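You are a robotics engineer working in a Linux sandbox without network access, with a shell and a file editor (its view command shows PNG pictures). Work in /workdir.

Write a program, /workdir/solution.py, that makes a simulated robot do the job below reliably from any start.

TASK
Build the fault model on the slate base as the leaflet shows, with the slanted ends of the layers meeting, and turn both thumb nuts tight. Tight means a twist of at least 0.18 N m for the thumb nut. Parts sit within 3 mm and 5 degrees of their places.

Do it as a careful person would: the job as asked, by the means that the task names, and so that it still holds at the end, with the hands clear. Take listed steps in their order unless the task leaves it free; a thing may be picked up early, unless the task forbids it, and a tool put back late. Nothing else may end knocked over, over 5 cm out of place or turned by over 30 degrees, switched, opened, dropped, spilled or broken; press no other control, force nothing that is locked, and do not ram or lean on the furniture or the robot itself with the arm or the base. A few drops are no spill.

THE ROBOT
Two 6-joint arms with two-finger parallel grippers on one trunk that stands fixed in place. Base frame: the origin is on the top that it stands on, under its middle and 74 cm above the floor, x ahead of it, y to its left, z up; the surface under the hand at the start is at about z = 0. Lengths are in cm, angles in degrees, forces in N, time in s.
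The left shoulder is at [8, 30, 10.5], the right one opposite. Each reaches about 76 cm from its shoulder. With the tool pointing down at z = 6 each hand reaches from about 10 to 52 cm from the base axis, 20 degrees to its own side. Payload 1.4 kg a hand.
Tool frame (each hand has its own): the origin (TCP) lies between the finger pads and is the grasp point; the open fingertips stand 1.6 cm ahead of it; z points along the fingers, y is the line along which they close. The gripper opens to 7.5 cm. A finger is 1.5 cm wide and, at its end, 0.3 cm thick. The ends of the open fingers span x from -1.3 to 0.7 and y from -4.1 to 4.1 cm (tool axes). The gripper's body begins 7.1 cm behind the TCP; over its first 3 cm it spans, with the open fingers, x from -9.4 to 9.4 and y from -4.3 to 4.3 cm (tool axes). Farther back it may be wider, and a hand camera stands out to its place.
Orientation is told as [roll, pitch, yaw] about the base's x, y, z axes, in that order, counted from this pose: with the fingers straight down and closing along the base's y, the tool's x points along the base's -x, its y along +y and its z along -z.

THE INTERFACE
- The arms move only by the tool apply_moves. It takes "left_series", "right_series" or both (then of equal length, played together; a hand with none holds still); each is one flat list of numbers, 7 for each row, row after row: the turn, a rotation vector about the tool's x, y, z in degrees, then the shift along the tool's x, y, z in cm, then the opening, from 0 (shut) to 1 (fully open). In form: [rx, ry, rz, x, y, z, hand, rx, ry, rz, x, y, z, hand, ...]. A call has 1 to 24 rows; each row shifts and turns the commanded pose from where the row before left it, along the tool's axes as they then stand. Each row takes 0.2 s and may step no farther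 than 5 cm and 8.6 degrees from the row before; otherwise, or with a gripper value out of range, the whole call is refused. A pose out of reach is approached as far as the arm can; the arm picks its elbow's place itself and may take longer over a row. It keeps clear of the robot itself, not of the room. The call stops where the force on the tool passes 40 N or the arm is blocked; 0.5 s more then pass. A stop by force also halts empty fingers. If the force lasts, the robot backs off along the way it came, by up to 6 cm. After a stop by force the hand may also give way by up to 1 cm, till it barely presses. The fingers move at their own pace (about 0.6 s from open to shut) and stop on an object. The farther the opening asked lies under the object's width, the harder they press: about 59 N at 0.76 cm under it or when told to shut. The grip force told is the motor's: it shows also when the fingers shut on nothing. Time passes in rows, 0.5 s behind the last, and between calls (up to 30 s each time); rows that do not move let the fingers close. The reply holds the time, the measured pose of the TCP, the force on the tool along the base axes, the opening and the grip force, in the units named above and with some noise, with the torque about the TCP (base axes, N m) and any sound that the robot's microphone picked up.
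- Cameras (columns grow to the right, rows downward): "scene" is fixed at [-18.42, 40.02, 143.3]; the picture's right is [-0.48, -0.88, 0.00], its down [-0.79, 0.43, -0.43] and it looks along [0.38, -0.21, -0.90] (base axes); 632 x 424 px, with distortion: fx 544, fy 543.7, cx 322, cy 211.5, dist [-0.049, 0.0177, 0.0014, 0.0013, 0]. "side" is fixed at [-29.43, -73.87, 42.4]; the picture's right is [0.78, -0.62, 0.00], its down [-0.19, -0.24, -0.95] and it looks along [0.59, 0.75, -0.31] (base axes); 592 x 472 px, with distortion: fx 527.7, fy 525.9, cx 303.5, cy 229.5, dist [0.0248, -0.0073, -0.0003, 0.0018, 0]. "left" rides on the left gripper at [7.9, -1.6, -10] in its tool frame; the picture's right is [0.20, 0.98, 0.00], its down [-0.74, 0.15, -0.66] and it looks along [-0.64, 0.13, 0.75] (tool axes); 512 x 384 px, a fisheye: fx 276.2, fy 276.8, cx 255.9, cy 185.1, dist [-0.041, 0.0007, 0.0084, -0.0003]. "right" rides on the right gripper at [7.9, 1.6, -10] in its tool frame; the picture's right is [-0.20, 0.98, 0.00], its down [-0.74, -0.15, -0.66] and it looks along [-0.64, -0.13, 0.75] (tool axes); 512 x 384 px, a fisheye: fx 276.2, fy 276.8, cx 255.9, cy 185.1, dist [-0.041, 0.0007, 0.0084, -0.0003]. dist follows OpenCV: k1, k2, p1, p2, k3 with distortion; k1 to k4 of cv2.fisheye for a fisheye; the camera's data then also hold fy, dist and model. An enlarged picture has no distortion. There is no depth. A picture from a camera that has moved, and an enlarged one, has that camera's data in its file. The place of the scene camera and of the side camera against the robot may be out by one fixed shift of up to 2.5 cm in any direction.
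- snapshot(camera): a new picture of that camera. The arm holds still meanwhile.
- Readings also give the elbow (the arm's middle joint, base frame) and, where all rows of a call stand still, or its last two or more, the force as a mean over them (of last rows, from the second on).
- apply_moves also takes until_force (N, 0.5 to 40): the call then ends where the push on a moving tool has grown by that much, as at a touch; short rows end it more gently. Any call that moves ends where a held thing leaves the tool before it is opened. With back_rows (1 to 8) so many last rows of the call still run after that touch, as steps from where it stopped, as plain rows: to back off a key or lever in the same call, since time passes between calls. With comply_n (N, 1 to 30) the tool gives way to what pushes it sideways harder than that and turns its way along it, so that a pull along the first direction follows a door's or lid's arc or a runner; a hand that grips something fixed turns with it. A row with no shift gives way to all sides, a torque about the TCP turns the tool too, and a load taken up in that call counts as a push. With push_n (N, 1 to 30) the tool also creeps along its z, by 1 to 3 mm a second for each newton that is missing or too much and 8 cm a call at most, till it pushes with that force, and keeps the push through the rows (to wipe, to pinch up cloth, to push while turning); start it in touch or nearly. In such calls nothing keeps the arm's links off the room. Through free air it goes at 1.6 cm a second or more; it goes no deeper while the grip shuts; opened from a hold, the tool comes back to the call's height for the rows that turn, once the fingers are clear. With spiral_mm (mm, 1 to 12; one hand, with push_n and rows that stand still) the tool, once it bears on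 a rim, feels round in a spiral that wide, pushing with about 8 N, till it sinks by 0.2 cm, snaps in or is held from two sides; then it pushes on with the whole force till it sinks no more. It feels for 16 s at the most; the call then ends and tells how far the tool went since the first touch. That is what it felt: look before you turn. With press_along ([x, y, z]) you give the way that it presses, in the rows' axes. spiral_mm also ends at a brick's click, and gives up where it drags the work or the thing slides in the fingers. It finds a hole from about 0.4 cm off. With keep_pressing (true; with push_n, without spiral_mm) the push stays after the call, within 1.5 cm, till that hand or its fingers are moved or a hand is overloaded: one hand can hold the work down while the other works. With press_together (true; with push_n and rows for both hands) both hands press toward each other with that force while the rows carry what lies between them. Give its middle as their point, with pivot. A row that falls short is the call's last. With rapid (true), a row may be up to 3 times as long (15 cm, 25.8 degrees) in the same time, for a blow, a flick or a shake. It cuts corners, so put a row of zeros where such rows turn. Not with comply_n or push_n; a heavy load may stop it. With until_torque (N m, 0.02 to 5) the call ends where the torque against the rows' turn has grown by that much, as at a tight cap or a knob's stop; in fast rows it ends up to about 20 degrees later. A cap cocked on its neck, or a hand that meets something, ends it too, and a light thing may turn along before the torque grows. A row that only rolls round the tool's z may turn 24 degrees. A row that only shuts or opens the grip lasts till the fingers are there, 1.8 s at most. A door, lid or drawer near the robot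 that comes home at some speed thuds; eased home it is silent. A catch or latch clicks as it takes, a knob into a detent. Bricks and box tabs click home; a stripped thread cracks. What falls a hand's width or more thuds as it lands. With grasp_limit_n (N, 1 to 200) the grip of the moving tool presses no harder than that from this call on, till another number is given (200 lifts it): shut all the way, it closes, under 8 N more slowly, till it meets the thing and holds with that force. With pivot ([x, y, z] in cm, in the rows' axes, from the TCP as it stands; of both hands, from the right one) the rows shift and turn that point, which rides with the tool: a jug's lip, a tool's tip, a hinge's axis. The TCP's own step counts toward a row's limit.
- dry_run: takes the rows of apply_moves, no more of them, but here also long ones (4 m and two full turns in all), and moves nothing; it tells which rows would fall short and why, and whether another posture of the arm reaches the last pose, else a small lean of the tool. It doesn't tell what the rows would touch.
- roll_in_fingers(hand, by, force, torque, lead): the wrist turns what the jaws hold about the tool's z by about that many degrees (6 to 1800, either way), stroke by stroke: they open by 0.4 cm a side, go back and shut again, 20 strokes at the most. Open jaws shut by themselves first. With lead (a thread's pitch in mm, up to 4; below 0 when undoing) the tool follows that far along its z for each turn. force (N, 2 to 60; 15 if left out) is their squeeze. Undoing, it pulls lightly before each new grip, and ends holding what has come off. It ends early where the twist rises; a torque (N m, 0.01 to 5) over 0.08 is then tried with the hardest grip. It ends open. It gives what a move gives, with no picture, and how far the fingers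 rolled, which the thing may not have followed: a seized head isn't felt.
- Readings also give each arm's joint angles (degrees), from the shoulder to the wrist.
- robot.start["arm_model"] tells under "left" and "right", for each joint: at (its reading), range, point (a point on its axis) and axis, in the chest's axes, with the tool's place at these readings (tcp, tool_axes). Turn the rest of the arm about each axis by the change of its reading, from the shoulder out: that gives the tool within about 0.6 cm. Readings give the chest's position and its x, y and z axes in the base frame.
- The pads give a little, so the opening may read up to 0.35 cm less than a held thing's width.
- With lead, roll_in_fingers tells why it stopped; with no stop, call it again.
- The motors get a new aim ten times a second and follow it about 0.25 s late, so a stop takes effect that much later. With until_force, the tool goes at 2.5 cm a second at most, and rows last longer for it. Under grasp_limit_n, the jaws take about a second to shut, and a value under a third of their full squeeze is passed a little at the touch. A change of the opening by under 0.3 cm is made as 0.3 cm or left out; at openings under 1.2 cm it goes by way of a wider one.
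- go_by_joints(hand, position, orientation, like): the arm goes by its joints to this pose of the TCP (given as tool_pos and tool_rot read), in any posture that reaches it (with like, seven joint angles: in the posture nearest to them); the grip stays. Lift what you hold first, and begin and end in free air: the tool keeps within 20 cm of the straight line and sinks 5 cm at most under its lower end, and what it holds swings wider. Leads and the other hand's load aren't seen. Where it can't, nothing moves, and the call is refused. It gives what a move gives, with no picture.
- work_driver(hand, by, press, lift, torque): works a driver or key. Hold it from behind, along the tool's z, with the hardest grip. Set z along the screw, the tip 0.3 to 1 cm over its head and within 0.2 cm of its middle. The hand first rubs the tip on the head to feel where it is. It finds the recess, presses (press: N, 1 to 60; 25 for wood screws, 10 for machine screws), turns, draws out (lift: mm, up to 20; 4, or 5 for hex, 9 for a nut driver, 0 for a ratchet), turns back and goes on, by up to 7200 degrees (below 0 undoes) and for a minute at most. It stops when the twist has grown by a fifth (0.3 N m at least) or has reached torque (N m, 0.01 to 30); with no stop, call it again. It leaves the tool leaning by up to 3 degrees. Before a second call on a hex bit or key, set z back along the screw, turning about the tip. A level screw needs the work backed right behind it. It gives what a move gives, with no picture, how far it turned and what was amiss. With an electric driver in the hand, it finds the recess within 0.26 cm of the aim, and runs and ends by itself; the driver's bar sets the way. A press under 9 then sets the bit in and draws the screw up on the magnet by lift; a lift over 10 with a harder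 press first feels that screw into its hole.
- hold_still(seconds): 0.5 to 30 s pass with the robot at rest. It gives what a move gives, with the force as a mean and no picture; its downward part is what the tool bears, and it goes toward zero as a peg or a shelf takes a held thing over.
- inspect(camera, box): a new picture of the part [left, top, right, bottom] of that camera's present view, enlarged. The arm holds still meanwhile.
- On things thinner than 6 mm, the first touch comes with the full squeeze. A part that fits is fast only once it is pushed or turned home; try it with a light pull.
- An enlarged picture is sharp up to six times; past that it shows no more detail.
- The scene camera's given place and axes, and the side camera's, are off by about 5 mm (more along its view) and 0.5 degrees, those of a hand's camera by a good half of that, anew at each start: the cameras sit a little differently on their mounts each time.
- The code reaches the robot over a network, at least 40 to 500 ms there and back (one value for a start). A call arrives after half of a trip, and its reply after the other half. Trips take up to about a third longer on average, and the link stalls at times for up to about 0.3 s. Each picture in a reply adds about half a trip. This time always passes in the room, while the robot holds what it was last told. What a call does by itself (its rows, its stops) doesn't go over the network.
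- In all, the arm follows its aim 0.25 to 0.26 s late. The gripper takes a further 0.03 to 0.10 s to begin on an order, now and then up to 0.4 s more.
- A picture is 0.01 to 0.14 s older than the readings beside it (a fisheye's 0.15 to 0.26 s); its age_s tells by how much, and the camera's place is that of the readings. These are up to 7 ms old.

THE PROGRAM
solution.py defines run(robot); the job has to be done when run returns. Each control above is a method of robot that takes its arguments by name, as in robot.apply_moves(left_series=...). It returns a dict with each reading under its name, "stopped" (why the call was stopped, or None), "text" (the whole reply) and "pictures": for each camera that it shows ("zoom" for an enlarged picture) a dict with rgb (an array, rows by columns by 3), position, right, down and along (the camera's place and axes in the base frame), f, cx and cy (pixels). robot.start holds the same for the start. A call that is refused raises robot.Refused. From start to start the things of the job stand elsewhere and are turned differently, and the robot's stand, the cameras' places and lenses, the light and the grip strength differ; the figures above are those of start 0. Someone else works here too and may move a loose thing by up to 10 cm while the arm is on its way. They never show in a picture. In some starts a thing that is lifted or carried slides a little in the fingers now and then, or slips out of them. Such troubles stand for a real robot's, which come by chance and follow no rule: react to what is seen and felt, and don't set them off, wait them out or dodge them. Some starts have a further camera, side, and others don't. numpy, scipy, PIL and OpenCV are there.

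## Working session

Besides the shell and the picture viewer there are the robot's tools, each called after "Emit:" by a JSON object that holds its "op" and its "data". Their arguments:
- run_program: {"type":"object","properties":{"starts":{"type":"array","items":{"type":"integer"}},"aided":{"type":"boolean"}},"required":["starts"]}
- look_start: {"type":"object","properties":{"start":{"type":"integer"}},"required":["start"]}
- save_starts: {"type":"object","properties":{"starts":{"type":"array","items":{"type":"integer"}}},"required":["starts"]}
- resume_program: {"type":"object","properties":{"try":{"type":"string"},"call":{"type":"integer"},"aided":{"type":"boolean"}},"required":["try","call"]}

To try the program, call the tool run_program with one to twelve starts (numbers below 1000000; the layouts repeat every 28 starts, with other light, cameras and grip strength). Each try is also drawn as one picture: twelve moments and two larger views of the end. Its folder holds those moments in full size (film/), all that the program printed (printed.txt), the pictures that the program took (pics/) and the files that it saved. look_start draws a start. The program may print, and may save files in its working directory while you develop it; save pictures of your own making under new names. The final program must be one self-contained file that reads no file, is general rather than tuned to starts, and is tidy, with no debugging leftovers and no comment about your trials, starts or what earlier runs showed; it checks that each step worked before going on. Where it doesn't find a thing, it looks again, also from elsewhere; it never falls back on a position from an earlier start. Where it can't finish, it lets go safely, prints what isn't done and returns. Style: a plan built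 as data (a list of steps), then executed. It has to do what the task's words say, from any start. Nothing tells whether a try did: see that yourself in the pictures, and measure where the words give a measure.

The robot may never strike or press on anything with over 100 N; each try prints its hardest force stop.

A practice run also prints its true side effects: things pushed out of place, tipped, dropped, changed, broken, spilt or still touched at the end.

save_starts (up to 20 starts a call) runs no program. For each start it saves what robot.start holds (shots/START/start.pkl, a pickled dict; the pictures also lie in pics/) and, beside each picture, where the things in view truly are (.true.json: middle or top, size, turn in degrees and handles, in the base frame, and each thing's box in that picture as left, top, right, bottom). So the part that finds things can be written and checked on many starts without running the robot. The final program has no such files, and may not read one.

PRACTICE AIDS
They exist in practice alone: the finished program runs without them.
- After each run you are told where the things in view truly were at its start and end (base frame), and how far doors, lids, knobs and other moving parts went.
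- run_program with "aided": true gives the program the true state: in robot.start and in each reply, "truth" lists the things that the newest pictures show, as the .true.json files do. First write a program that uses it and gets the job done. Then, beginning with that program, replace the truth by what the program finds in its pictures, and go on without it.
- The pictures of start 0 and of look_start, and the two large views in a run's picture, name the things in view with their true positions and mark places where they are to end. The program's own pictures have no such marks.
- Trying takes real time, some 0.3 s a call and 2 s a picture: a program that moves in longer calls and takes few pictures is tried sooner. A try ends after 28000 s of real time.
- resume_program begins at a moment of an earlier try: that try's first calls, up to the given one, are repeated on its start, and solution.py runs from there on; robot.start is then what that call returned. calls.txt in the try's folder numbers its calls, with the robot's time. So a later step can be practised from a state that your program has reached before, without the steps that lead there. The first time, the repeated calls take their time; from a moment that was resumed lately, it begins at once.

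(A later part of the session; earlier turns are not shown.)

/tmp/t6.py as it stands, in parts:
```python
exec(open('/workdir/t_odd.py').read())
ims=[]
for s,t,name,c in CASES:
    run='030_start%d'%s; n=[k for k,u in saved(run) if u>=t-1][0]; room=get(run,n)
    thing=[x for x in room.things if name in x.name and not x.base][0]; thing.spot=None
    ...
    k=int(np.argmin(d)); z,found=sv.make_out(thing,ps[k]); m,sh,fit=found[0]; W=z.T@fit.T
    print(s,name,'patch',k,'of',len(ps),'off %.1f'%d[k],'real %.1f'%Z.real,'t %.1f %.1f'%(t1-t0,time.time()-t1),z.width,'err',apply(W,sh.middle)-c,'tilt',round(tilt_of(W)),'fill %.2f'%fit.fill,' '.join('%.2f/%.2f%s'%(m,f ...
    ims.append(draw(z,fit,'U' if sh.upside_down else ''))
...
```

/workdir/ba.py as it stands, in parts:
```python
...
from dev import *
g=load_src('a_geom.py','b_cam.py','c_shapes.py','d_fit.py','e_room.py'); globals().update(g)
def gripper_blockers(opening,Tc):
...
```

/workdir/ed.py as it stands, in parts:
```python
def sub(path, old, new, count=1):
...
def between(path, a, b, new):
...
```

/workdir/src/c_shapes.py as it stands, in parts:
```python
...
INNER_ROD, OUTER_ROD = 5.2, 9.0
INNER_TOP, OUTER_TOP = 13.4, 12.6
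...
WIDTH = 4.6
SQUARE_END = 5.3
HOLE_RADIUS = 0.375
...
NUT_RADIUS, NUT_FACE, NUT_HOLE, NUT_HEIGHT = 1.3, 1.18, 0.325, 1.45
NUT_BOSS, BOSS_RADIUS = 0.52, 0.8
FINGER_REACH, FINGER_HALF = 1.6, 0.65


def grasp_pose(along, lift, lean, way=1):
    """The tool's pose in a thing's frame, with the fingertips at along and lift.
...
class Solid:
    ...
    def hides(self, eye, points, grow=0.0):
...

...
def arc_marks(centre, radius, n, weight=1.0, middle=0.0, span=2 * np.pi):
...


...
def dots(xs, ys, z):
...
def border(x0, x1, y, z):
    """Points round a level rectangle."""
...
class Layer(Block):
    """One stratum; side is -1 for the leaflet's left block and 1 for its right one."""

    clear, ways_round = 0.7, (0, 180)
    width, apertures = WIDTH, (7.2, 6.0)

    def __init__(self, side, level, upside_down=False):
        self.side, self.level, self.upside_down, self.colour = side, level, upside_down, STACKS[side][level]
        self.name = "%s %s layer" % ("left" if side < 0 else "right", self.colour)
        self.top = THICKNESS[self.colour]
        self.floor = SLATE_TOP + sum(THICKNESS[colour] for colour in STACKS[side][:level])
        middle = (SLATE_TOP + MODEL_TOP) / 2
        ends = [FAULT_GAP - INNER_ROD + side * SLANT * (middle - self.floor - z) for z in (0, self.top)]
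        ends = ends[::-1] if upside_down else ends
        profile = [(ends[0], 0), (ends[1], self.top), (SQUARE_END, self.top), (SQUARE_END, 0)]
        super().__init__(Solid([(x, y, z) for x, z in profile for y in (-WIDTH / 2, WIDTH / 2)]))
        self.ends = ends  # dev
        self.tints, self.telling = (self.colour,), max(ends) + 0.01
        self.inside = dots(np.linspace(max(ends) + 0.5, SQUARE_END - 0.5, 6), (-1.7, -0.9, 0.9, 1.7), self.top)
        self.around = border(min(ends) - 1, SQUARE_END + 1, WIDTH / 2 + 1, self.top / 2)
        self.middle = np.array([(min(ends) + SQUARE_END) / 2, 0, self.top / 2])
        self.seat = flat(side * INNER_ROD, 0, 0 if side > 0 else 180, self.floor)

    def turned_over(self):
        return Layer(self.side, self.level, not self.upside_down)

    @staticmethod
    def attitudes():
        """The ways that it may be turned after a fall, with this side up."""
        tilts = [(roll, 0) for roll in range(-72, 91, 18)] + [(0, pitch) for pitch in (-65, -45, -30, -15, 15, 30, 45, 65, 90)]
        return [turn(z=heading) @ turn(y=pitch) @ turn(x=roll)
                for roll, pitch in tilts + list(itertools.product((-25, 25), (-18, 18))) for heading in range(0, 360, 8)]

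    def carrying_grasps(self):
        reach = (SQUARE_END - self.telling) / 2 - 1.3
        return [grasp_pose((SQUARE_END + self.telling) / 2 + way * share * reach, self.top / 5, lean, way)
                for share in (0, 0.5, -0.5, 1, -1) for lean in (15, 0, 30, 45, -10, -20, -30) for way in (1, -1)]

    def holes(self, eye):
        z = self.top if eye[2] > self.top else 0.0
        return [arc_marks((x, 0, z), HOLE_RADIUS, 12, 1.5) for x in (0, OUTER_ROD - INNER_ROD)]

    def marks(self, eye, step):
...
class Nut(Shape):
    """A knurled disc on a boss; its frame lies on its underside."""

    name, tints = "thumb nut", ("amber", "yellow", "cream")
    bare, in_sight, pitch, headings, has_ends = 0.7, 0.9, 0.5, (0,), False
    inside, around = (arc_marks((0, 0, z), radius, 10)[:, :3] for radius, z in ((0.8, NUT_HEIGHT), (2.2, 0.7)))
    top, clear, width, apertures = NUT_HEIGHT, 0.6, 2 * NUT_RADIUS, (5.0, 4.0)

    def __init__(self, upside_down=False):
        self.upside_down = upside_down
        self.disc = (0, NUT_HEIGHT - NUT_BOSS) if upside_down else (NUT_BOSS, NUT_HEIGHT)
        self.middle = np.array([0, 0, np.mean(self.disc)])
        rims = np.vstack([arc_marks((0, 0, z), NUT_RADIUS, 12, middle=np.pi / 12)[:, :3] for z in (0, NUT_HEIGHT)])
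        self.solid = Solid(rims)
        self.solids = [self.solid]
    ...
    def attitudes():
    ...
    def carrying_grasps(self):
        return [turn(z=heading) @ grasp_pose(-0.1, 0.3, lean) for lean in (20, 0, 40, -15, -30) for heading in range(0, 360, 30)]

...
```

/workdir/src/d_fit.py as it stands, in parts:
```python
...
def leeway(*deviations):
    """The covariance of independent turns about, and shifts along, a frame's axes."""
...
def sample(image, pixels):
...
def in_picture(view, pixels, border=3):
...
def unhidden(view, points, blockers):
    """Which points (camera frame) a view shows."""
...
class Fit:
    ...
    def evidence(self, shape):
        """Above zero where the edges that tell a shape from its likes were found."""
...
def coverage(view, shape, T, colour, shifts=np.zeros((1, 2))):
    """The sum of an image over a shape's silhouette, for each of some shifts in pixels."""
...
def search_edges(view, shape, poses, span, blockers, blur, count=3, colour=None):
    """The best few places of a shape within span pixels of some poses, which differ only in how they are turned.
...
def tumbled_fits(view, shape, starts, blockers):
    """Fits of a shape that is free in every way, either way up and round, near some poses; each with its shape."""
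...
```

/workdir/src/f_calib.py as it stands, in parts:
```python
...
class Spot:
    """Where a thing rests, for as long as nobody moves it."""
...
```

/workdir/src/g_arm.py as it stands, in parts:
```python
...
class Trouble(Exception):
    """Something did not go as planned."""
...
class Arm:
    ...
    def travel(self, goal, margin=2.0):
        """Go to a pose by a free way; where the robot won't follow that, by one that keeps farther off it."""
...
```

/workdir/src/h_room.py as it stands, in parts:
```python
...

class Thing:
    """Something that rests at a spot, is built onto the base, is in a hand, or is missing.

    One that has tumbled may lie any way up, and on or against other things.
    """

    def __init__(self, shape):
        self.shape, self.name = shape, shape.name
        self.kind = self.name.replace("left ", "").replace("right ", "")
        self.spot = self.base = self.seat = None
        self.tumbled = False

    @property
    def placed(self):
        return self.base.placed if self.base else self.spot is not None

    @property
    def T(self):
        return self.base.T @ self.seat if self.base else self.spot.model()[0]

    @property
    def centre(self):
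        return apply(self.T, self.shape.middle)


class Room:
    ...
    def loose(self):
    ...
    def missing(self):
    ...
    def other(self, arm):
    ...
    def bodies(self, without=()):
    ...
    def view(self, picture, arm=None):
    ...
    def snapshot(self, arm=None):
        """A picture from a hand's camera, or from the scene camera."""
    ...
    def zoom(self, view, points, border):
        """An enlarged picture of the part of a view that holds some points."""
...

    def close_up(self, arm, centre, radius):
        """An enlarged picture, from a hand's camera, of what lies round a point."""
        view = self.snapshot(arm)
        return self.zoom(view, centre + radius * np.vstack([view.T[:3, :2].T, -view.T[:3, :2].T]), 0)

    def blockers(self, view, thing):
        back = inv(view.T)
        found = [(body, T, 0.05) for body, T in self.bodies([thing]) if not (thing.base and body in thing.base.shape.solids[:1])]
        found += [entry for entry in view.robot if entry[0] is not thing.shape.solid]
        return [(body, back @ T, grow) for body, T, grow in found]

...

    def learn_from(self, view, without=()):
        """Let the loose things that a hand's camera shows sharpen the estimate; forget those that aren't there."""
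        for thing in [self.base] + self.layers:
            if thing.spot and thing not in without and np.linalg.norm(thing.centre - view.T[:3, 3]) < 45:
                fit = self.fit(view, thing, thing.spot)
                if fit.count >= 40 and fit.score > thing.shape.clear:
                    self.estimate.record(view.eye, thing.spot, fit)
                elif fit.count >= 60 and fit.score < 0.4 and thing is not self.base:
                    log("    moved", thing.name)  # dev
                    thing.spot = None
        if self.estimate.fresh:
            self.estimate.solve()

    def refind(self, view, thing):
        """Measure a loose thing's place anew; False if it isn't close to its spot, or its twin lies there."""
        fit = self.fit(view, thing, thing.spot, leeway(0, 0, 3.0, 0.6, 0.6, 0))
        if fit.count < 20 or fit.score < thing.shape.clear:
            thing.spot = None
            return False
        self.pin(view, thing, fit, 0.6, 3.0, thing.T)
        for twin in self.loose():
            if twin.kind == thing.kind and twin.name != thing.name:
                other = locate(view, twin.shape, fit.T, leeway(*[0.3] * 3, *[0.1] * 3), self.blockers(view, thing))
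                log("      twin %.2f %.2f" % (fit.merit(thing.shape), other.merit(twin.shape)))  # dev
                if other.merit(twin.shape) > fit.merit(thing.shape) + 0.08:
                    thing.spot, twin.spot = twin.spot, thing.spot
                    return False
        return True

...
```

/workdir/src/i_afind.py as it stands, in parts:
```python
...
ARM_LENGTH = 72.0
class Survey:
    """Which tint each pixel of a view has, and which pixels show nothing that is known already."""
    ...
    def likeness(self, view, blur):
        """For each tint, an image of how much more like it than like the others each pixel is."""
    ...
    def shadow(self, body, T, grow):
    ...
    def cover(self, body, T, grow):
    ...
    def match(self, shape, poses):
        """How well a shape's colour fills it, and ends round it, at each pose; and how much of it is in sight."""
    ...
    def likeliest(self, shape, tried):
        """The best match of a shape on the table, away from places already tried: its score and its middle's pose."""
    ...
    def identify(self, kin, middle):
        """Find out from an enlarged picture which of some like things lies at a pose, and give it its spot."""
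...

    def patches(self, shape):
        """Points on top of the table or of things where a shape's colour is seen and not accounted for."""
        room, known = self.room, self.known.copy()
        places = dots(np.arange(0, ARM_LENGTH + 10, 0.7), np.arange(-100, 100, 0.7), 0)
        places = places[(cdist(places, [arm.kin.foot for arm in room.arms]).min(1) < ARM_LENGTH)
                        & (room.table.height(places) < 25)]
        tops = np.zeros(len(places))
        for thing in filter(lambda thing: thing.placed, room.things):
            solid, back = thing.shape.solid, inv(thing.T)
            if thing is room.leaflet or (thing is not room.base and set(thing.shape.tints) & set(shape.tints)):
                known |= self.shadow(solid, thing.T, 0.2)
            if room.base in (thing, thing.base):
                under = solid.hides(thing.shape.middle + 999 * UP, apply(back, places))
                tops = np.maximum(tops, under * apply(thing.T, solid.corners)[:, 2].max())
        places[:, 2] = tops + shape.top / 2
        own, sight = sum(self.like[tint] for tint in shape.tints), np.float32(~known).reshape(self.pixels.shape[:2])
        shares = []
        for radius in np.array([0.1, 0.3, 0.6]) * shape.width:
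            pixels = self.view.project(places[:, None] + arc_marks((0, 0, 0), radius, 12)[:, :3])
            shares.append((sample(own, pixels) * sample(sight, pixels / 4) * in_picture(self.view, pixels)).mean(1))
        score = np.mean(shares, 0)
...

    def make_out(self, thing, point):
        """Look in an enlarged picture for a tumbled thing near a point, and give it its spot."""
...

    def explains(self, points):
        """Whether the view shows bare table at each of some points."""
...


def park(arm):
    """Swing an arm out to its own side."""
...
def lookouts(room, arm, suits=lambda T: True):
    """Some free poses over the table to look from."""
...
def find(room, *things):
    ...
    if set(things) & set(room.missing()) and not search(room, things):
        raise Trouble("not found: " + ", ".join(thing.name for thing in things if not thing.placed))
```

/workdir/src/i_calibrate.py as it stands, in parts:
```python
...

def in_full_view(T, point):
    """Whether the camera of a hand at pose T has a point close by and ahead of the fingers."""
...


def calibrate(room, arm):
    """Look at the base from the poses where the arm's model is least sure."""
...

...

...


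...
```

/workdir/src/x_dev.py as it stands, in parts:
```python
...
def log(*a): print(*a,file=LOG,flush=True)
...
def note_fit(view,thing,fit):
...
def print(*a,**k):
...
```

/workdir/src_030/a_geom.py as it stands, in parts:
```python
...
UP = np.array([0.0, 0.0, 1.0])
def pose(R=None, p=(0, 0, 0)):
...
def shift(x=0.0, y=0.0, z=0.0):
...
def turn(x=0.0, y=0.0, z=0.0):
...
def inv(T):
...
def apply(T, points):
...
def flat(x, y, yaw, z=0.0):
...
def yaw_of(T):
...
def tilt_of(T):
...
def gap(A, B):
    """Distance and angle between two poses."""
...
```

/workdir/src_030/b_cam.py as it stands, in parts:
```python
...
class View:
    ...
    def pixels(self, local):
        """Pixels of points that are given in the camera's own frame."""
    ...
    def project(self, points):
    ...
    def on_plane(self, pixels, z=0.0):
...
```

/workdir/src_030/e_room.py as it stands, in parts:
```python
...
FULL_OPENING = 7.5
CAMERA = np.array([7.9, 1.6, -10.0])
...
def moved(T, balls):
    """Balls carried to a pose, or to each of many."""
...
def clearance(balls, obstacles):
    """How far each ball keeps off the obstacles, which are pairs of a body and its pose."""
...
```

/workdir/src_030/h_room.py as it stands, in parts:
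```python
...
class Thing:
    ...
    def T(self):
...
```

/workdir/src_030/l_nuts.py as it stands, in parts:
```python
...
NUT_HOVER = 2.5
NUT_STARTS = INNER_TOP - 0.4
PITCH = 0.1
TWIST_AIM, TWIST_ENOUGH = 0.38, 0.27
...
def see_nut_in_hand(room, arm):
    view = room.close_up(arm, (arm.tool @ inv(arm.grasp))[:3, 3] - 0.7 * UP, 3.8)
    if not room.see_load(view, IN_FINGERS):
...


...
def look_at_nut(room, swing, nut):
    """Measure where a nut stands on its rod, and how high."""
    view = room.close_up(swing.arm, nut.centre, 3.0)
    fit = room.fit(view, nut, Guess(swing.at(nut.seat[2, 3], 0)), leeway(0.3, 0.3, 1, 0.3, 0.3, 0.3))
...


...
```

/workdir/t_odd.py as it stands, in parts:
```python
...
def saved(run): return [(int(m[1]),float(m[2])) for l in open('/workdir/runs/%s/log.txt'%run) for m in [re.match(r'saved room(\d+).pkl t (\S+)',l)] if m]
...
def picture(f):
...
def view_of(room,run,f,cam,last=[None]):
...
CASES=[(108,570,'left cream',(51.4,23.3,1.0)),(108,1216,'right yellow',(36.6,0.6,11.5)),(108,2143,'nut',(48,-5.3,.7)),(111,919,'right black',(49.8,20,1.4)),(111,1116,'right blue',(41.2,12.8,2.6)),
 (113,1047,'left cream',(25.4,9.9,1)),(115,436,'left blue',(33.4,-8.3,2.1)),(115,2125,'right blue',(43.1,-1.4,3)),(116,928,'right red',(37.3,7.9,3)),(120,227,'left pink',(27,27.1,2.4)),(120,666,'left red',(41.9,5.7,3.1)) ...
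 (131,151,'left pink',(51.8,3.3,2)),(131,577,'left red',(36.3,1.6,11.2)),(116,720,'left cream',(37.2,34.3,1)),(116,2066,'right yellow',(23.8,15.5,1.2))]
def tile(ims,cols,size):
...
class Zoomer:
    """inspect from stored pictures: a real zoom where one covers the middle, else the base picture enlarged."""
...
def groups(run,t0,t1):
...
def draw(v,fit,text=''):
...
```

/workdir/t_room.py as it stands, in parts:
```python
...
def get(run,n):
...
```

View /tmp/a.png

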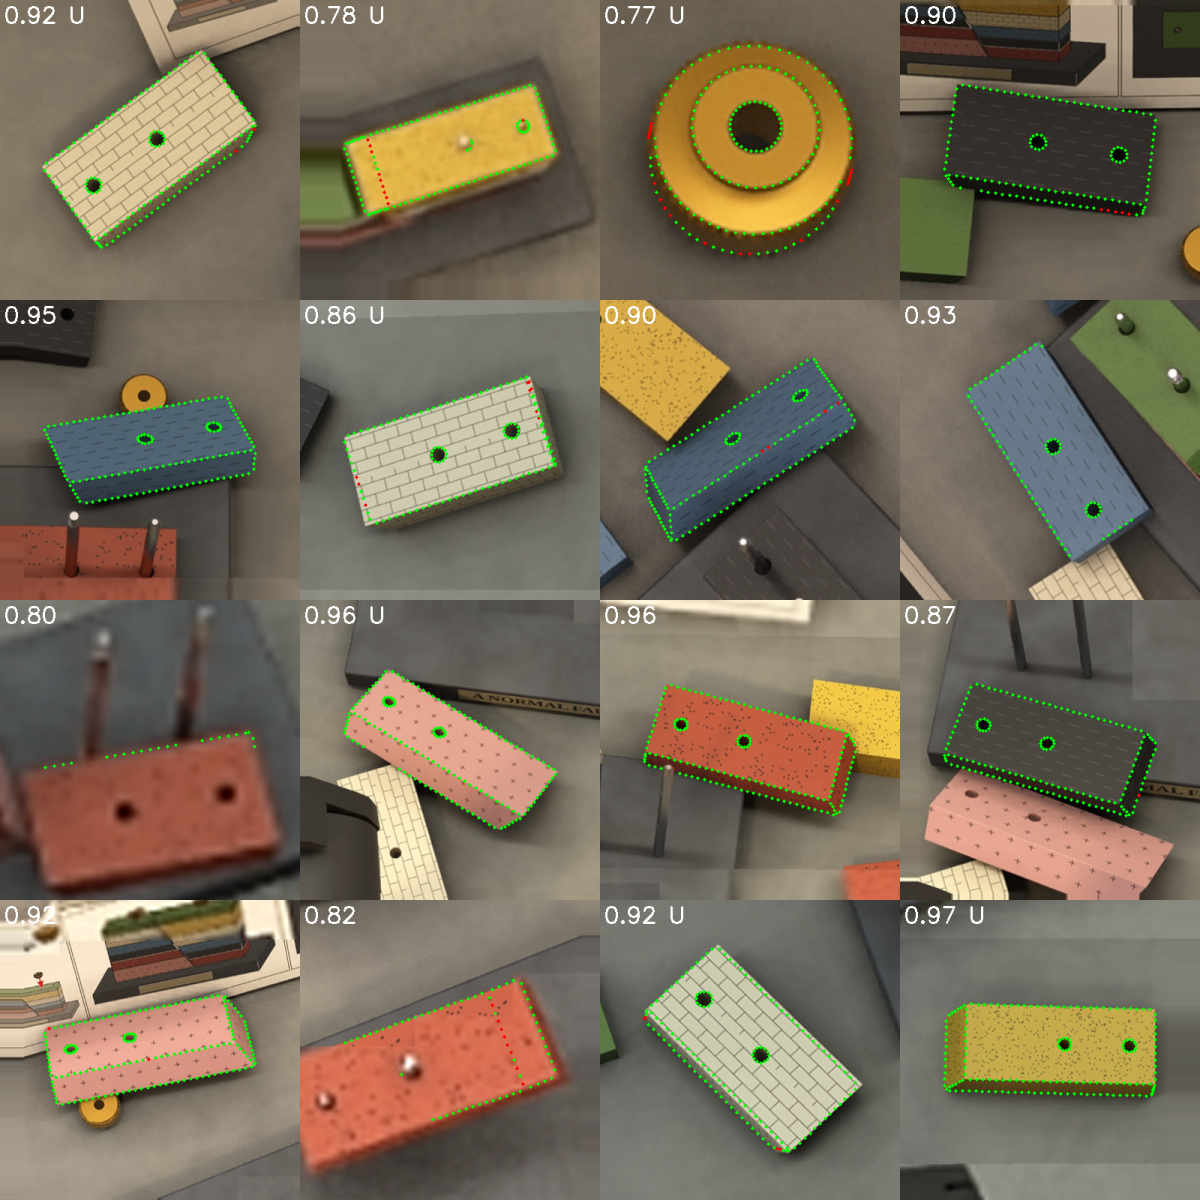

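```bash
cd /workdir && python3 - <<'E'
from ed import *
between('i_afind.py','        fits = tumbled_fits(view','        found.sort','''        fits = tumbled_fits(view, shape, starts, blockers)
        covered = np.array([coverage(view, way_up, fit.T, colour)[0] for fit, way_up in fits])
        found = []
        for (fit, way_up), share in zip(fits, covered / covered.max()):
            points = moved(view.T @ fit.T, way_up.balls)
            sunk = -min(points[:, 2].min(), clearance(points, room.bodies([thing])).min())
            fit.sunk = max(0, sunk - 0.15 - 0.003 * np.linalg.norm(fit.T[:3, 3]))
            found.append((fit.score + fit.evidence(way_up) + 0.3 * share - 0.15 * fit.sunk, way_up, fit))
''')
E
python3 /tmp/t6.py | cut -d' ' -f1-3,16-
cat > /tmp/t7.py <<'E'
exec(open('/workdir/t_odd.py').read())
ims=[]
for s,t,name,c in CASES:
    run='030_start%d'%s; n=[k for k,u in saved(run) if u>=t-1][0]; room=get(run,n); c=np.array(c); cnt=0
    thing=[x for x in room.things if name in x.name and not x.base][0]; thing.spot=None
    for cam,f,zs in groups(run,t,t+(30 if c[2]<1.3 else 200)):
        if cam=='scene' or cnt>=3: continue
        v=view_of(room,run,f,cam); L=apply(inv(v.T),c)
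        if np.linalg.norm(L)>36 or not in_picture(v,v.pixels(L),40) or not unhidden(v,L[None],room.blockers(v,thing))[0]: continue
        Z=Zoomer(picture(f),zs); room.robot.inspect=Z.inspect; cnt+=1
        sv=Survey(room,v); ps=list(sv.patches(thing.shape))
        d=[np.linalg.norm(p-c) for p in ps]
        z,found=sv.make_out(thing,c+(1,-1,-1)); m,sh,fit=found[0]; W=z.T@fit.T
        print(len(ims),s,name,'patches',len(ps),'off %.1f'%min(d+[99]),'dist %d elev %d'%(np.linalg.norm(L),np.degrees(np.arcsin((v.T[2,3]-c[2])/np.linalg.norm(L)))),'real %.1f'%Z.real,'err',apply(W,sh.middle)-c,'tilt',round(tilt_of(W)),'fill %.2f'%fit.fill,'sunk %.1f'%fit.sunk,' '.join('%.2f/%.2f%s'%(m,f.score,'U' if h.upside_down else '') for m,h,f in found[:1]+[x for x in found if x[1] is not sh][:1]))
        ims.append(draw(z,fit,('U' if sh.upside_down else '')+' #%d'%len(ims)))
tile(ims,7,(190,190))
E
python3 /tmp/t7.py
```

```text
108 left cream err [ 0.16  0.07 -0.23] tilt 1 fill 0.53 1.23/0.92U 1.13/0.86
108 right yellow err [0.2  0.71 0.84] tilt 11 fill 0.55 1.11/0.78U 1.11/0.78
108 nut patch [ 0.35 -0.17 -1.31] tilt 1 fill 0.62 1.29/0.77U 0.97/0.59
111 right black err [ 0.09 -0.3  -0.06] tilt 8 fill 0.82 1.24/0.90 1.09/0.82U
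111 right blue err [ 0.13 -0.23 -0.15] tilt 32 fill 0.49 1.30/0.95 0.99/0.81U
113 left cream err [ 0.22  0.22 -0.31] tilt 0 fill 0.35 1.20/0.94U 0.96/0.73
115 left blue err [ 0.02  0.12 -0.11] tilt 39 fill 0.51 1.24/0.90 0.89/0.82U
115 right blue err [-0.    0.12 -0.33] tilt 3 fill 0.65 1.32/0.95 1.15/0.86U
116 right red err [ 0.2  -0.22 -0.37] tilt 1 fill 0.82 1.16/0.81 0.89/0.65U
120 left pink err [ 0.33 -0.02 -0.14] tilt 24 fill 0.47 1.30/0.96U 1.08/0.84
120 left red err [ 0.25 -0.06  0.09] tilt 3 fill 0.69 1.33/0.96 1.26/0.94U
120 left black err [0.1  0.01 0.28] tilt 1 fill 0.84 1.22/0.87 1.08/0.81U
131 left pink err [0.08 0.09 0.12] tilt 24 fill 0.48 1.28/0.92 1.10/0.84U
131 left red err [ 2.02  0.01 -5.81] tilt 13 fill 0.86 1.09/0.74 1.09/0.75U
116 left cream err [ 0.76 -0.19 -2.1 ] tilt 3 fill 0.50 0.85/0.86 0.68/0.74U
116 right yellow err [-0.2  -0.03  0.22] tilt 0 fill 0.49 1.32/0.97U 1.19/0.91
0 108 left cream patches 7 off 0.3 dist 17 elev 36 real 0.0 err [ 0.12 -0.2  -0.03] tilt 0 fill 0.40 sunk 0.0 1.22/0.95U 1.06/0.82
1 108 nut patches 100 off 0.4 dist 16 elev 49 real 0.0 err [ 0.02  0.16 -0.28] tilt 2 fill 0.45 sunk 0.0 1.12/0.68U 0.78/0.59
2 111 right black patches 12 off 1.0 dist 14 elev 60 real 0.8 err [ 0.08 -0.44 -0.  ] tilt 8 fill 0.77 sunk 0.0 1.24/0.97 1.17/0.91U
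3 111 right black patches 11 off 2.5 dist 14 elev 60 real 0.8 err [ 0.08 -0.44 -0.01] tilt 8 fill 0.80 sunk 0.0 1.21/0.96 1.15/0.91U
4 111 right blue patches 6 off 2.3 dist 35 elev 47 real 0.4 err [-0.11 -0.2   0.14] tilt 32 fill 0.20 sunk 0.0 1.05/0.81 0.91/0.78U
5 111 right blue patches 4 off 2.6 dist 34 elev 29 real 0.9 err [ 0.71  1.59 -0.6 ] tilt 34 fill -0.02 sunk 1.6 1.03/0.87U 0.96/0.83
6 111 right blue patches 5 off 1.3 dist 35 elev 47 real 0.4 err [ 0.32 -0.4  -0.37] tilt 31 fill 0.24 sunk 0.2 0.90/0.73 0.89/0.74U
7 113 left cream patches 3 off 2.2 dist 18 elev 33 real 0.0 err [ 0.11 -0.03 -0.01] tilt 0 fill 0.35 sunk 0.0 1.13/0.87U 0.91/0.64
8 115 left blue patches 2 off 2.7 dist 28 elev 58 real 0.7 err [ 0.14  0.25 -0.12] tilt 39 fill 0.48 sunk 0.0 1.21/0.92 1.05/0.84U
9 115 left blue patches 11 off 2.2 dist 33 elev 39 real 0.9 err [1.67 1.25 4.66] tilt 35 fill 0.67 sunk 0.0 0.99/0.67 0.98/0.66U
10 116 right red patches 2 off 2.3 dist 29 elev 34 real 0.0 err [ 0.02 -0.16 -0.13] tilt 0 fill 0.73 sunk 0.0 1.24/0.88 0.99/0.77U
11 120 left pink patches 3 off 1.7 dist 22 elev 58 real 0.8 err [ 0.19 -0.11 -0.04] tilt 24 fill 0.77 sunk 0.0 1.28/0.91U 1.04/0.78
12 120 left pink patches 4 off 1.6 dist 27 elev 40 real 0.7 err [ 0.28 -0.07 -0.03] tilt 23 fill 0.52 sunk 0.0 1.25/0.91U 0.99/0.81
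13 120 left pink patches 3 off 2.1 dist 31 elev 44 real 0.9 err [ 0.34 -0.24 -0.19] tilt 23 fill 0.44 sunk 0.0 1.22/0.94U 1.13/0.90
14 120 left red patches 3 off 3.0 dist 16 elev 42 real 0.6 err [ 0.09 -0.11  0.05] tilt 3 fill 0.73 sunk 0.0 1.33/0.94 1.07/0.74U
15 120 left red patches 3 off 3.0 dist 16 elev 41 real 0.5 err [ 0.08 -0.12  0.05] tilt 3 fill 0.66 sunk 0.0 1.29/0.92 1.01/0.65U
16 120 left black patches 22 off 2.1 dist 34 elev 38 real 0.0 err [ 0.34 -0.24 -0.29] tilt 1 fill 0.88 sunk 0.0 1.07/0.82 0.97/0.76U
17 120 left black patches 14 off 1.8 dist 30 elev 34 real 0.5 err [ 0.29  0.   -0.06] tilt 0 fill 0.76 sunk 0.0 1.25/0.91 1.04/0.81U
18 131 left red patches 10 off 9.9 dist 29 elev 35 real 0.6 err [ 0.19 -0.03 -0.13] tilt 5 fill 0.69 sunk 0.0 1.33/0.97 1.28/0.92U
19 131 left red patches 6 off 11.2 dist 34 elev 27 real 0.5 err [ 0.12  0.32 -0.06] tilt 4 fill 0.33 sunk 0.0 1.34/0.96 1.04/0.81U
20 116 left cream patches 42 off 1.0 dist 16 elev 52 real 0.0 err [ 0.41  0.06 -0.68] tilt 4 fill 0.81 sunk 0.8 1.09/0.87U 0.99/0.82
```

View /tmp/a.png

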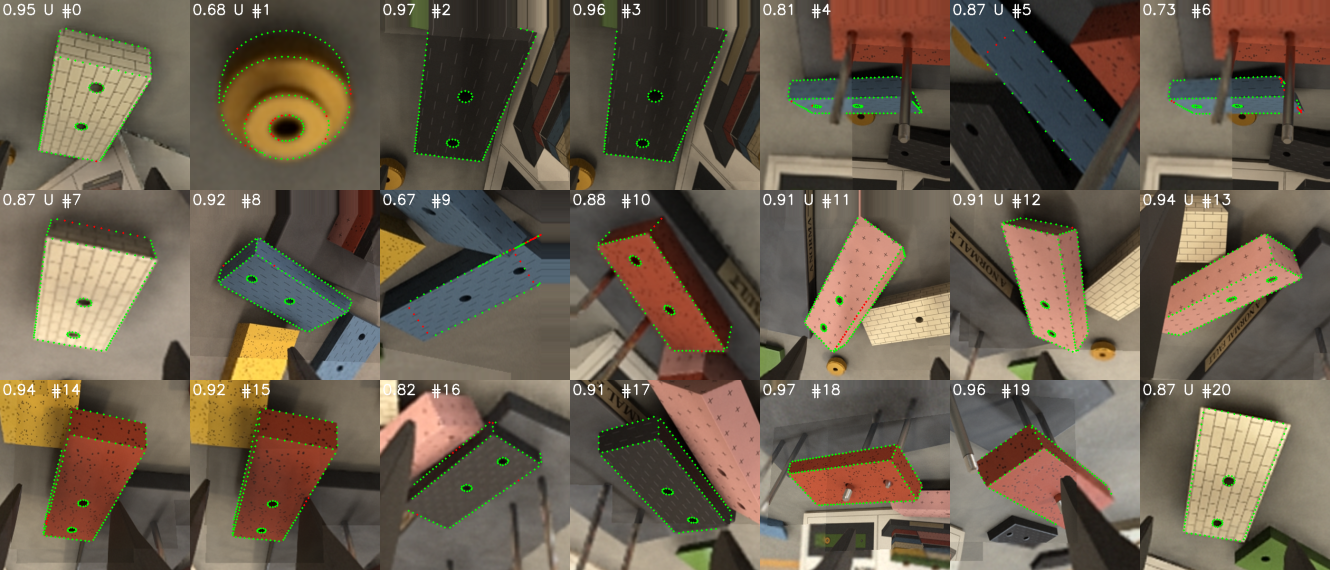

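```bash
cd /workdir && grep -h "leant" runs/02[0-9]_*/log.txt | cut -c1-150 | head -5; python3 - <<'E'
from ed import *
# ---- shapes
sub('c_shapes.py','''        return [grasp_pose((SQUARE_END + self.telling) / 2 + way * share * reach, self.top / 5, lean, way)
                for share in (0, 0.5, -0.5, 1, -1) for lean in (15, 0, 30, 45, -10, -20, -30) for way in (1, -1)]

    def holes(self, eye):
        z = self.top if eye[2] > self.top else 0.0
        return [arc_marks((x, 0, z), HOLE_RADIUS, 12, 1.5) for x in (0, OUTER_ROD - INNER_ROD)]
''','''        return [grasp_pose((SQUARE_END + self.telling) / 2 + way * share * reach, lift, lean, way)
                for lift in (self.top / 5, self.top / 2) for share in (0, 0.5, -0.5, 1, -1)
                for lean in (15, 0, 30, 45, -10, -20, -30) for way in (1, -1)]

    def holes(self, eye):
        z = self.top if eye[2] > self.top else 0.0
        return [arc_marks((x, 0, z), HOLE_RADIUS, 12, 1.5) for x in self.bores]
''')
sub('c_shapes.py','''    width, apertures = WIDTH, (7.2, 6.0)
''','''    width, apertures, bores = WIDTH, (7.2, 6.0), (0, OUTER_ROD - INNER_ROD)
''')
sub('c_shapes.py','''        self.around = border(min(ends) - 1''','''        self.balls = np.vstack([self.balls, np.c_[self.inside, np.zeros(len(self.inside))]])
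        self.around = border(min(ends) - 1''')
sub('c_shapes.py','''    top, clear, width, apertures = NUT_HEIGHT, 0.6, 2 * NUT_RADIUS, (5.0, 4.0)''','''    top, clear, width, apertures, bores = NUT_HEIGHT, 0.6, 2 * NUT_RADIUS, (5.0, 4.0), (0,)''')
sub('c_shapes.py','''        return [turn(z=heading) @ grasp_pose(-0.1, 0.3, lean) for lean in (20, 0, 40, -15, -30) for heading in range(0, 360, 30)]''',
'''        return [turn(z=heading) @ grasp_pose(-lean / 90, 0.3, lean)
                for lean in (20, 0, 40, -15, -30, 50) for heading in range(0, 360, 30)]''')
# ---- things
between('h_room.py','class Thing','    @property\n    def placed','''def lies_flat(T):
    return abs(T[2, 3]) < 1e-3 and T[2, 2] > 1 - 1e-6


class Thing:
    """Something that rests at a spot, is built onto the base, is in a hand, or is missing.

    While tumbled_at is a point, it may lie any way up near there, and on or against other things.
    """

    def __init__(self, shape):
        self.shape, self.name = shape, shape.name
        self.kind = self.name.replace("left ", "").replace("right ", "")
        self.spot = self.base = self.seat = self.tumbled_at = None
        self.misses, self.vain_looks = 0, []

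    def tumble(self, point):
        self.tumbled_at, self.spot, self.base, self.vain_looks = point, None, None, []

    def forget(self):
        """Note that it isn't at its spot. Someone may have put it elsewhere, but that isn't assumed for ever."""
        self.misses += 1
        if self.misses > 2 or self.shape.upside_down or not lies_flat(self.T):
            self.tumbled_at = self.centre
        self.spot = None

''')
sub('h_room.py','''            if thing.spot and thing not in without and np.linalg.norm(thing.centre - view.T[:3, 3]) < 45:''','''            if thing.spot and thing not in without and lies_flat(thing.T) and gap(thing.T, view.T)[0] < 45:''')
sub('h_room.py','''                    log("    moved", thing.name)  # dev
                    thing.spot = None''','''                    log("    moved", thing.name)  # dev
                    thing.forget()''')
sub('h_room.py','''        fit = self.fit(view, thing, thing.spot, leeway(0, 0, 3.0, 0.6, 0.6, 0))
        if fit.count < 20 or fit.score < thing.shape.clear:
            thing.spot = None
            return False
''','''        propped = not lies_flat(thing.T)
        fit = self.fit(view, thing, thing.spot, leeway(propped, propped, 3.0, 0.6, 0.6, 0.3 * propped))
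        if fit.count < 20 or fit.score < thing.shape.clear:
            thing.forget()
            return False
        if propped:
            self.lay(view, thing, fit)
            return True
''')
sub('h_room.py','''            if twin.kind == thing.kind and twin.name != thing.name:''','''            if twin.kind == thing.kind and twin.name != thing.name and not thing.shape.upside_down:''')
sub('h_room.py','''    def learn_from(''','''    def lay(self, view, thing, fit):
        """Give a tumbled thing its spot, from a fit: flat on the table if it nearly is."""
        shape, T = thing.shape, view.T @ fit.T
        if apply(T, shape.solid.corners)[:, 2].max() < shape.top + 0.5 and tilt_of(T) < 20:
            x, y, _ = view.on_plane(view.pixels(apply(fit.T, shape.middle)), shape.middle[2])[0]
            T = flat(x, y, yaw_of(T)) @ shift(-shape.middle[0])
        thing.spot = Spot(self.estimate, T, 0.3, 2.0)

    def on_a_rod(self, shape, T):
        """Whether a rod goes through a hole of a shape at a pose."""
        holes = apply(inv(self.base.T) @ T, dots(shape.bores, [0], 0))
        near = cdist(np.abs(holes[:, :2]), [(INNER_ROD, 0), (OUTER_ROD, 0)]).min(1) < 0.7
        return tilt_of(T) < 25 and (near & (holes[:, 2] < INNER_TOP - 0.15)).any()

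    def learn_from(''')
between('h_room.py','    def close_up','    def blockers','''    def close_up(self, view, centre, radius):
        """An enlarged picture of what lies round a point."""
        return self.zoom(view, centre + radius * np.vstack([view.T[:3, :2].T, -view.T[:3, :2].T]), 0)

''')
sub('l_nuts.py','room.close_up(arm, ','room.close_up(room.snapshot(arm), ')
sub('l_nuts.py','room.close_up(swing.arm, ','room.close_up(room.snapshot(swing.arm), ')
# ---- survey
between('i_afind.py','    def patches','    def explains','''    def patches(self, lost):
        """Points on the table, on things or by the rods, where a lost thing's colour is seen but not accounted for."""
        room, shape, known = self.room, lost.shape, self.known.copy()
        places = dots(np.arange(0, ARM_LENGTH + 10, 0.7), np.arange(-100, 100, 0.7), 0)
        places = places[cdist(places, [arm.kin.foot for arm in room.arms]).min(1) < ARM_LENGTH]
        tops = np.zeros(len(places))
        for thing in filter(lambda thing: thing.placed, room.things):
            solid = thing.shape.solid
            if thing is room.leaflet or (thing is not room.base and set(thing.shape.tints) & set(shape.tints)):
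                known |= self.shadow(solid, thing.T, 0.2)
            elif thing.base:
                known &= self.known | ~self.shadow(solid, thing.T, -0.2)
            if room.base in (thing, thing.base):
                under = solid.hides(thing.shape.middle + 999 * UP, apply(inv(thing.T), places))
                tops = np.maximum(tops, under * apply(thing.T, solid.corners)[:, 2].max())
        levels = [places + tops[:, None] * UP] + [places[(tops > 0) & (tops < z - 2)] + z * UP for z in (6.5, 11)]
        places, odds = np.vstack(levels) + shape.top / 2 * UP, np.repeat((1.0, 0.7, 0.8), list(map(len, levels)))
        own, sight = sum(self.like[tint] for tint in shape.tints), np.float32(~known).reshape(self.pixels.shape[:2])
        shares = []
        for radius in np.array([0.1, 0.3, 0.6, 1.5]) * shape.width:
            pixels = self.view.project(places[:, None] + arc_marks((0, 0, 0), radius, 12)[:, :3])
            shares.append((sample(own, pixels) * sample(sight, pixels / 4) * in_picture(self.view, pixels)).mean(1))
        filled = np.mean(shares[:3], 0)
        score = odds * filled * (filled > 0.35) * (1 - 0.7 * shares[3])
        score /= 1 + np.square((places - lost.tumbled_at)[:, :2] / 30).sum(1)
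        for eye, point in lost.vain_looks:
            score[np.linalg.norm(places - point, axis=1) < 0.6 * shape.width] *= 0.4 if gap(eye, self.view.T)[0] < 3 else 0.9
        while score.max() > 0.1:
            best = places[score.argmax()]
            score[np.linalg.norm(places - best, axis=1) < 0.8 * shape.width] = 0
            yield best

    def make_out(self, thing, point):
        """Fit a tumbled thing in an enlarged picture round a point.

        Gives the picture, and for either way up the best worth, fit and shape; a true fit is worth 1.1 or more.
        """
        room, shape = self.room, thing.shape
        view = room.close_up(self.view, point, np.ptp(shape.solid.corners[:, 0]) / 2 + 0.8 * shape.width)
        like, bodies = self.likeness(view, 3.0), room.bodies([thing])
        colour = 2 * sum(like[tint] for tint in shape.tints) - 1
        distance = np.linalg.norm(point - view.T[:3, 3])
        span = 0.8 * shape.width * view.f[0] / distance
        poses = inv(view.T) @ shift(*point) @ shape.attitudes() @ shift(*-shape.middle)
        level = poses[(view.T @ poses)[:, 2, 2] > 0.999]
        starts = [S for some, count in ((poses, 12), (level, 2))
                  for S in search_edges(view, shape, some, span, (), span / 22, count, colour)]
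        fits = tumbled_fits(view, shape, starts, room.blockers(view, thing))
        covered = np.array([coverage(view, way_up, fit.T, colour)[0] for fit, way_up in fits])
        best = {}
        for (fit, way_up), share in zip(fits, covered / max(covered.max(), 0.2 * span ** 2)):
            points = moved(view.T @ fit.T, way_up.balls)
            sunk = -min(points[:, 2].min(), clearance(points, bodies).min()) - 0.15 - 0.003 * distance
            worth = (fit.score + min(fit.evidence(way_up), 0.12)) * min(1, fit.count / 50) + 0.3 * share - 0.15 * max(sunk, 0)
            if worth > best.get(way_up.upside_down, (-math.inf,))[0]:
                best[way_up.upside_down] = worth, fit, way_up
        found = sorted(best.values(), key=lambda entry: -entry[0])
        note_fit(view, thing, found[0][1])  # dev
        log("    make out", thing.name, point, *["%.2f/%.2f%s" % (w, f.score, "U" * s.upside_down) for w, f, s in found], apply(view.T @ found[0][1].T, shape.middle), round(tilt_of(view.T @ found[0][1].T)))  # dev
        return view, found

    def find_tumbled(self, thing):
        most = 1.05
        for point in itertools.islice(self.patches(thing), 3 if self.view.arm else 6):
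            view, ((worth, fit, shape), _) = self.make_out(thing, point)
            thing.vain_looks.append((self.view.T, point))
            if worth > 0.85:
                self.suspects.append(point * (1, 1, 0))
            if worth > most:
                most, thing.shape = worth, shape
                self.room.lay(view, thing, fit)
            if most > 1.18:
                break

    def run(self):
        """Forget the spots that are seen to be empty, and look for all that is missing."""
        room = self.room
        for thing in room.loose():
            if not thing.spot and thing.tumbled_at is not None:
                self.find_tumbled(thing)
            if thing.spot and not lies_flat(thing.T):
                self.cover(thing.shape.solid, thing.T, 0.5)
        for thing in room.layers + room.nuts:
            if thing.spot:
                near = np.array([shift(x, y) @ thing.T for x in (-0.5, 0, 0.5) for y in (-0.5, 0, 0.5)])
                score, visible = self.match(thing.shape, near)
                if visible.min() > 0.95 and score.max() < 0.3 and not thing.vain_looks:
                    log("    gone", thing.name, score.max())  # dev
                    thing.forget()
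        for body, T in room.bodies():
            self.cover(body, T, 0.2)
        for name in dict.fromkeys(thing.kind for thing in room.missing()):
            kin, tried = [thing for thing in room.loose() if thing.kind == name], []
            while len(tried) < 5 and not all(thing.spot for thing in kin):
                score, middle = max((self.likeliest(thing.shape, tried) for thing in kin), key=lambda entry: entry[0])
                if score < 0.4:
                    break
                log("    candidate", name, round(score, 2), middle[:2, 3], round(yaw_of(middle)))  # dev
                self.identify(kin, middle)
                tried.append(middle)
                if score > 0.55:
                    self.suspects.append(middle[:3, 3])

''')
sub('i_afind.py','''        raise Trouble("not found: " + ", ".join(thing.name for thing in things if not thing.placed))
''','''        lost = [thing for thing in things if not thing.placed]
        for thing in set(lost) - {room.base, room.leaflet} if room.base.placed else ():
            thing.tumbled_at = room.base.centre
        raise Trouble("not found: " + ", ".join(thing.name for thing in lost))


def in_full_view(T, point):
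    """Whether the camera of a hand at pose T has a point close by and ahead of the fingers."""
    ray = apply(inv(T), point) - CAMERA * (1, 0, 1)
    return 0.9 * np.linalg.norm(ray) < ray @ (-0.35, 0, 0.94) < 40


def close_looks(room, thing):
    """Arms and poses from which a thing is seen well, the best first and each from a new side."""
    centre, face = thing.centre, apply(thing.T, thing.shape.inside) + 0.3 * UP
    normal, bodies, looks = thing.T[:3, 2] + UP, [(body, inv(T)) for body, T in room.bodies([thing])], []
    for arm in room.arms:
        for T in lookouts(room, arm, functools.partial(in_full_view, point=centre)):
            eye = apply(T, CAMERA * (1, 0, 1))
            distance = np.linalg.norm(eye - centre)
            hidden = np.any([body.hides(apply(back, eye), apply(back, face)) for body, back in bodies], 0)
            hidden = hidden | [not in_full_view(T, point) for point in face]
            steep = min(0.85, (eye - centre) @ normal / distance / np.linalg.norm(normal))
            looks.append([steep - 0.6 * hidden.mean() - abs(distance - 20) / 50, arm, T, eye])
    while looks:
        _, arm, T, eye = looks.pop(int(np.argmax([look[0] for look in looks])))
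        for look in looks:
            look[0] -= max(0.0, 0.5 - np.linalg.norm(look[3] - eye) / 30)
        yield arm, T


def examine(room, thing):
    """Find out from close by how a tumbled thing lies, and which way up."""
    best, upright = {}, 0.0
    for arm, T in itertools.islice(close_looks(room, thing), 5):
        park(room.other(arm))
        arm.aperture = FULL_OPENING
        arm.travel(T, 3.0)
        view, ((worth, fit, shape), (rival, _, _)) = Survey(room, room.snapshot(arm)).make_out(thing, thing.centre)
        if worth > 1.05:
            upright += (rival - worth if shape.upside_down else worth - rival)
            if worth > best.get(shape.upside_down, (0,))[0]:
                best[shape.upside_down] = worth, view, fit, shape
            worth, view, fit, thing.shape = best.get(upright < 0, best[shape.upside_down])
            room.lay(view, thing, fit)
            if abs(upright) > 0.25 and worth > 1.15:
                break
    if not best:
        thing.spot = None
        raise Trouble("the %s can't be made out" % thing.name)
    thing.tumbled_at = None
    note_lie(room, thing)  # dev
    seats = [thing.shape.seat] if thing in room.layers else [shift(x, 0, NUT_STARTS) for x in (-INNER_ROD, INNER_ROD)]
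    for seat in seats if not thing.shape.upside_down else ():
        if thing.shape.is_seated(inv(room.base.T @ seat) @ thing.T):
            thing.spot, thing.base, thing.seat = None, room.base, seat
''')
between('i_calibrate.py','def in_full_view','def calibrate','')
sub('c_shapes.py','''    def turned_over(self):
        return Layer(''','''    @staticmethod
    def is_seated(miss):
        """Whether a pose, as seen from its seat, is that of a layer that lies flat there."""
        return np.hypot(*miss[:2, 3]) < 0.7 and abs(miss[2, 3]) < 0.35 and gap(miss, np.eye(4))[1] < 4.5

    def turned_over(self):
        return Layer(''')
sub('c_shapes.py','''    def turned_over(self):
        return Nut(''','''    @staticmethod
    def is_seated(miss):
        """Whether a pose, as seen from where the thread takes it, is that of a nut on its rod."""
        return np.hypot(*miss[:2, 3]) < 0.6 and -1.2 < miss[2, 3] < 0.3 and tilt_of(miss) < 15

    def turned_over(self):
        return Nut(''')
sub('l_nuts.py','''NUT_STARTS = INNER_TOP - 0.4
''','')
sub('c_shapes.py','''NUT_BOSS, BOSS_RADIUS = 0.52, 0.8
''','''NUT_BOSS, BOSS_RADIUS = 0.52, 0.8
NUT_STARTS = INNER_TOP - 0.4
''')
E
sed -i 's/vain_looks/looks/g' src/*.py
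```

```text
(no output)
```

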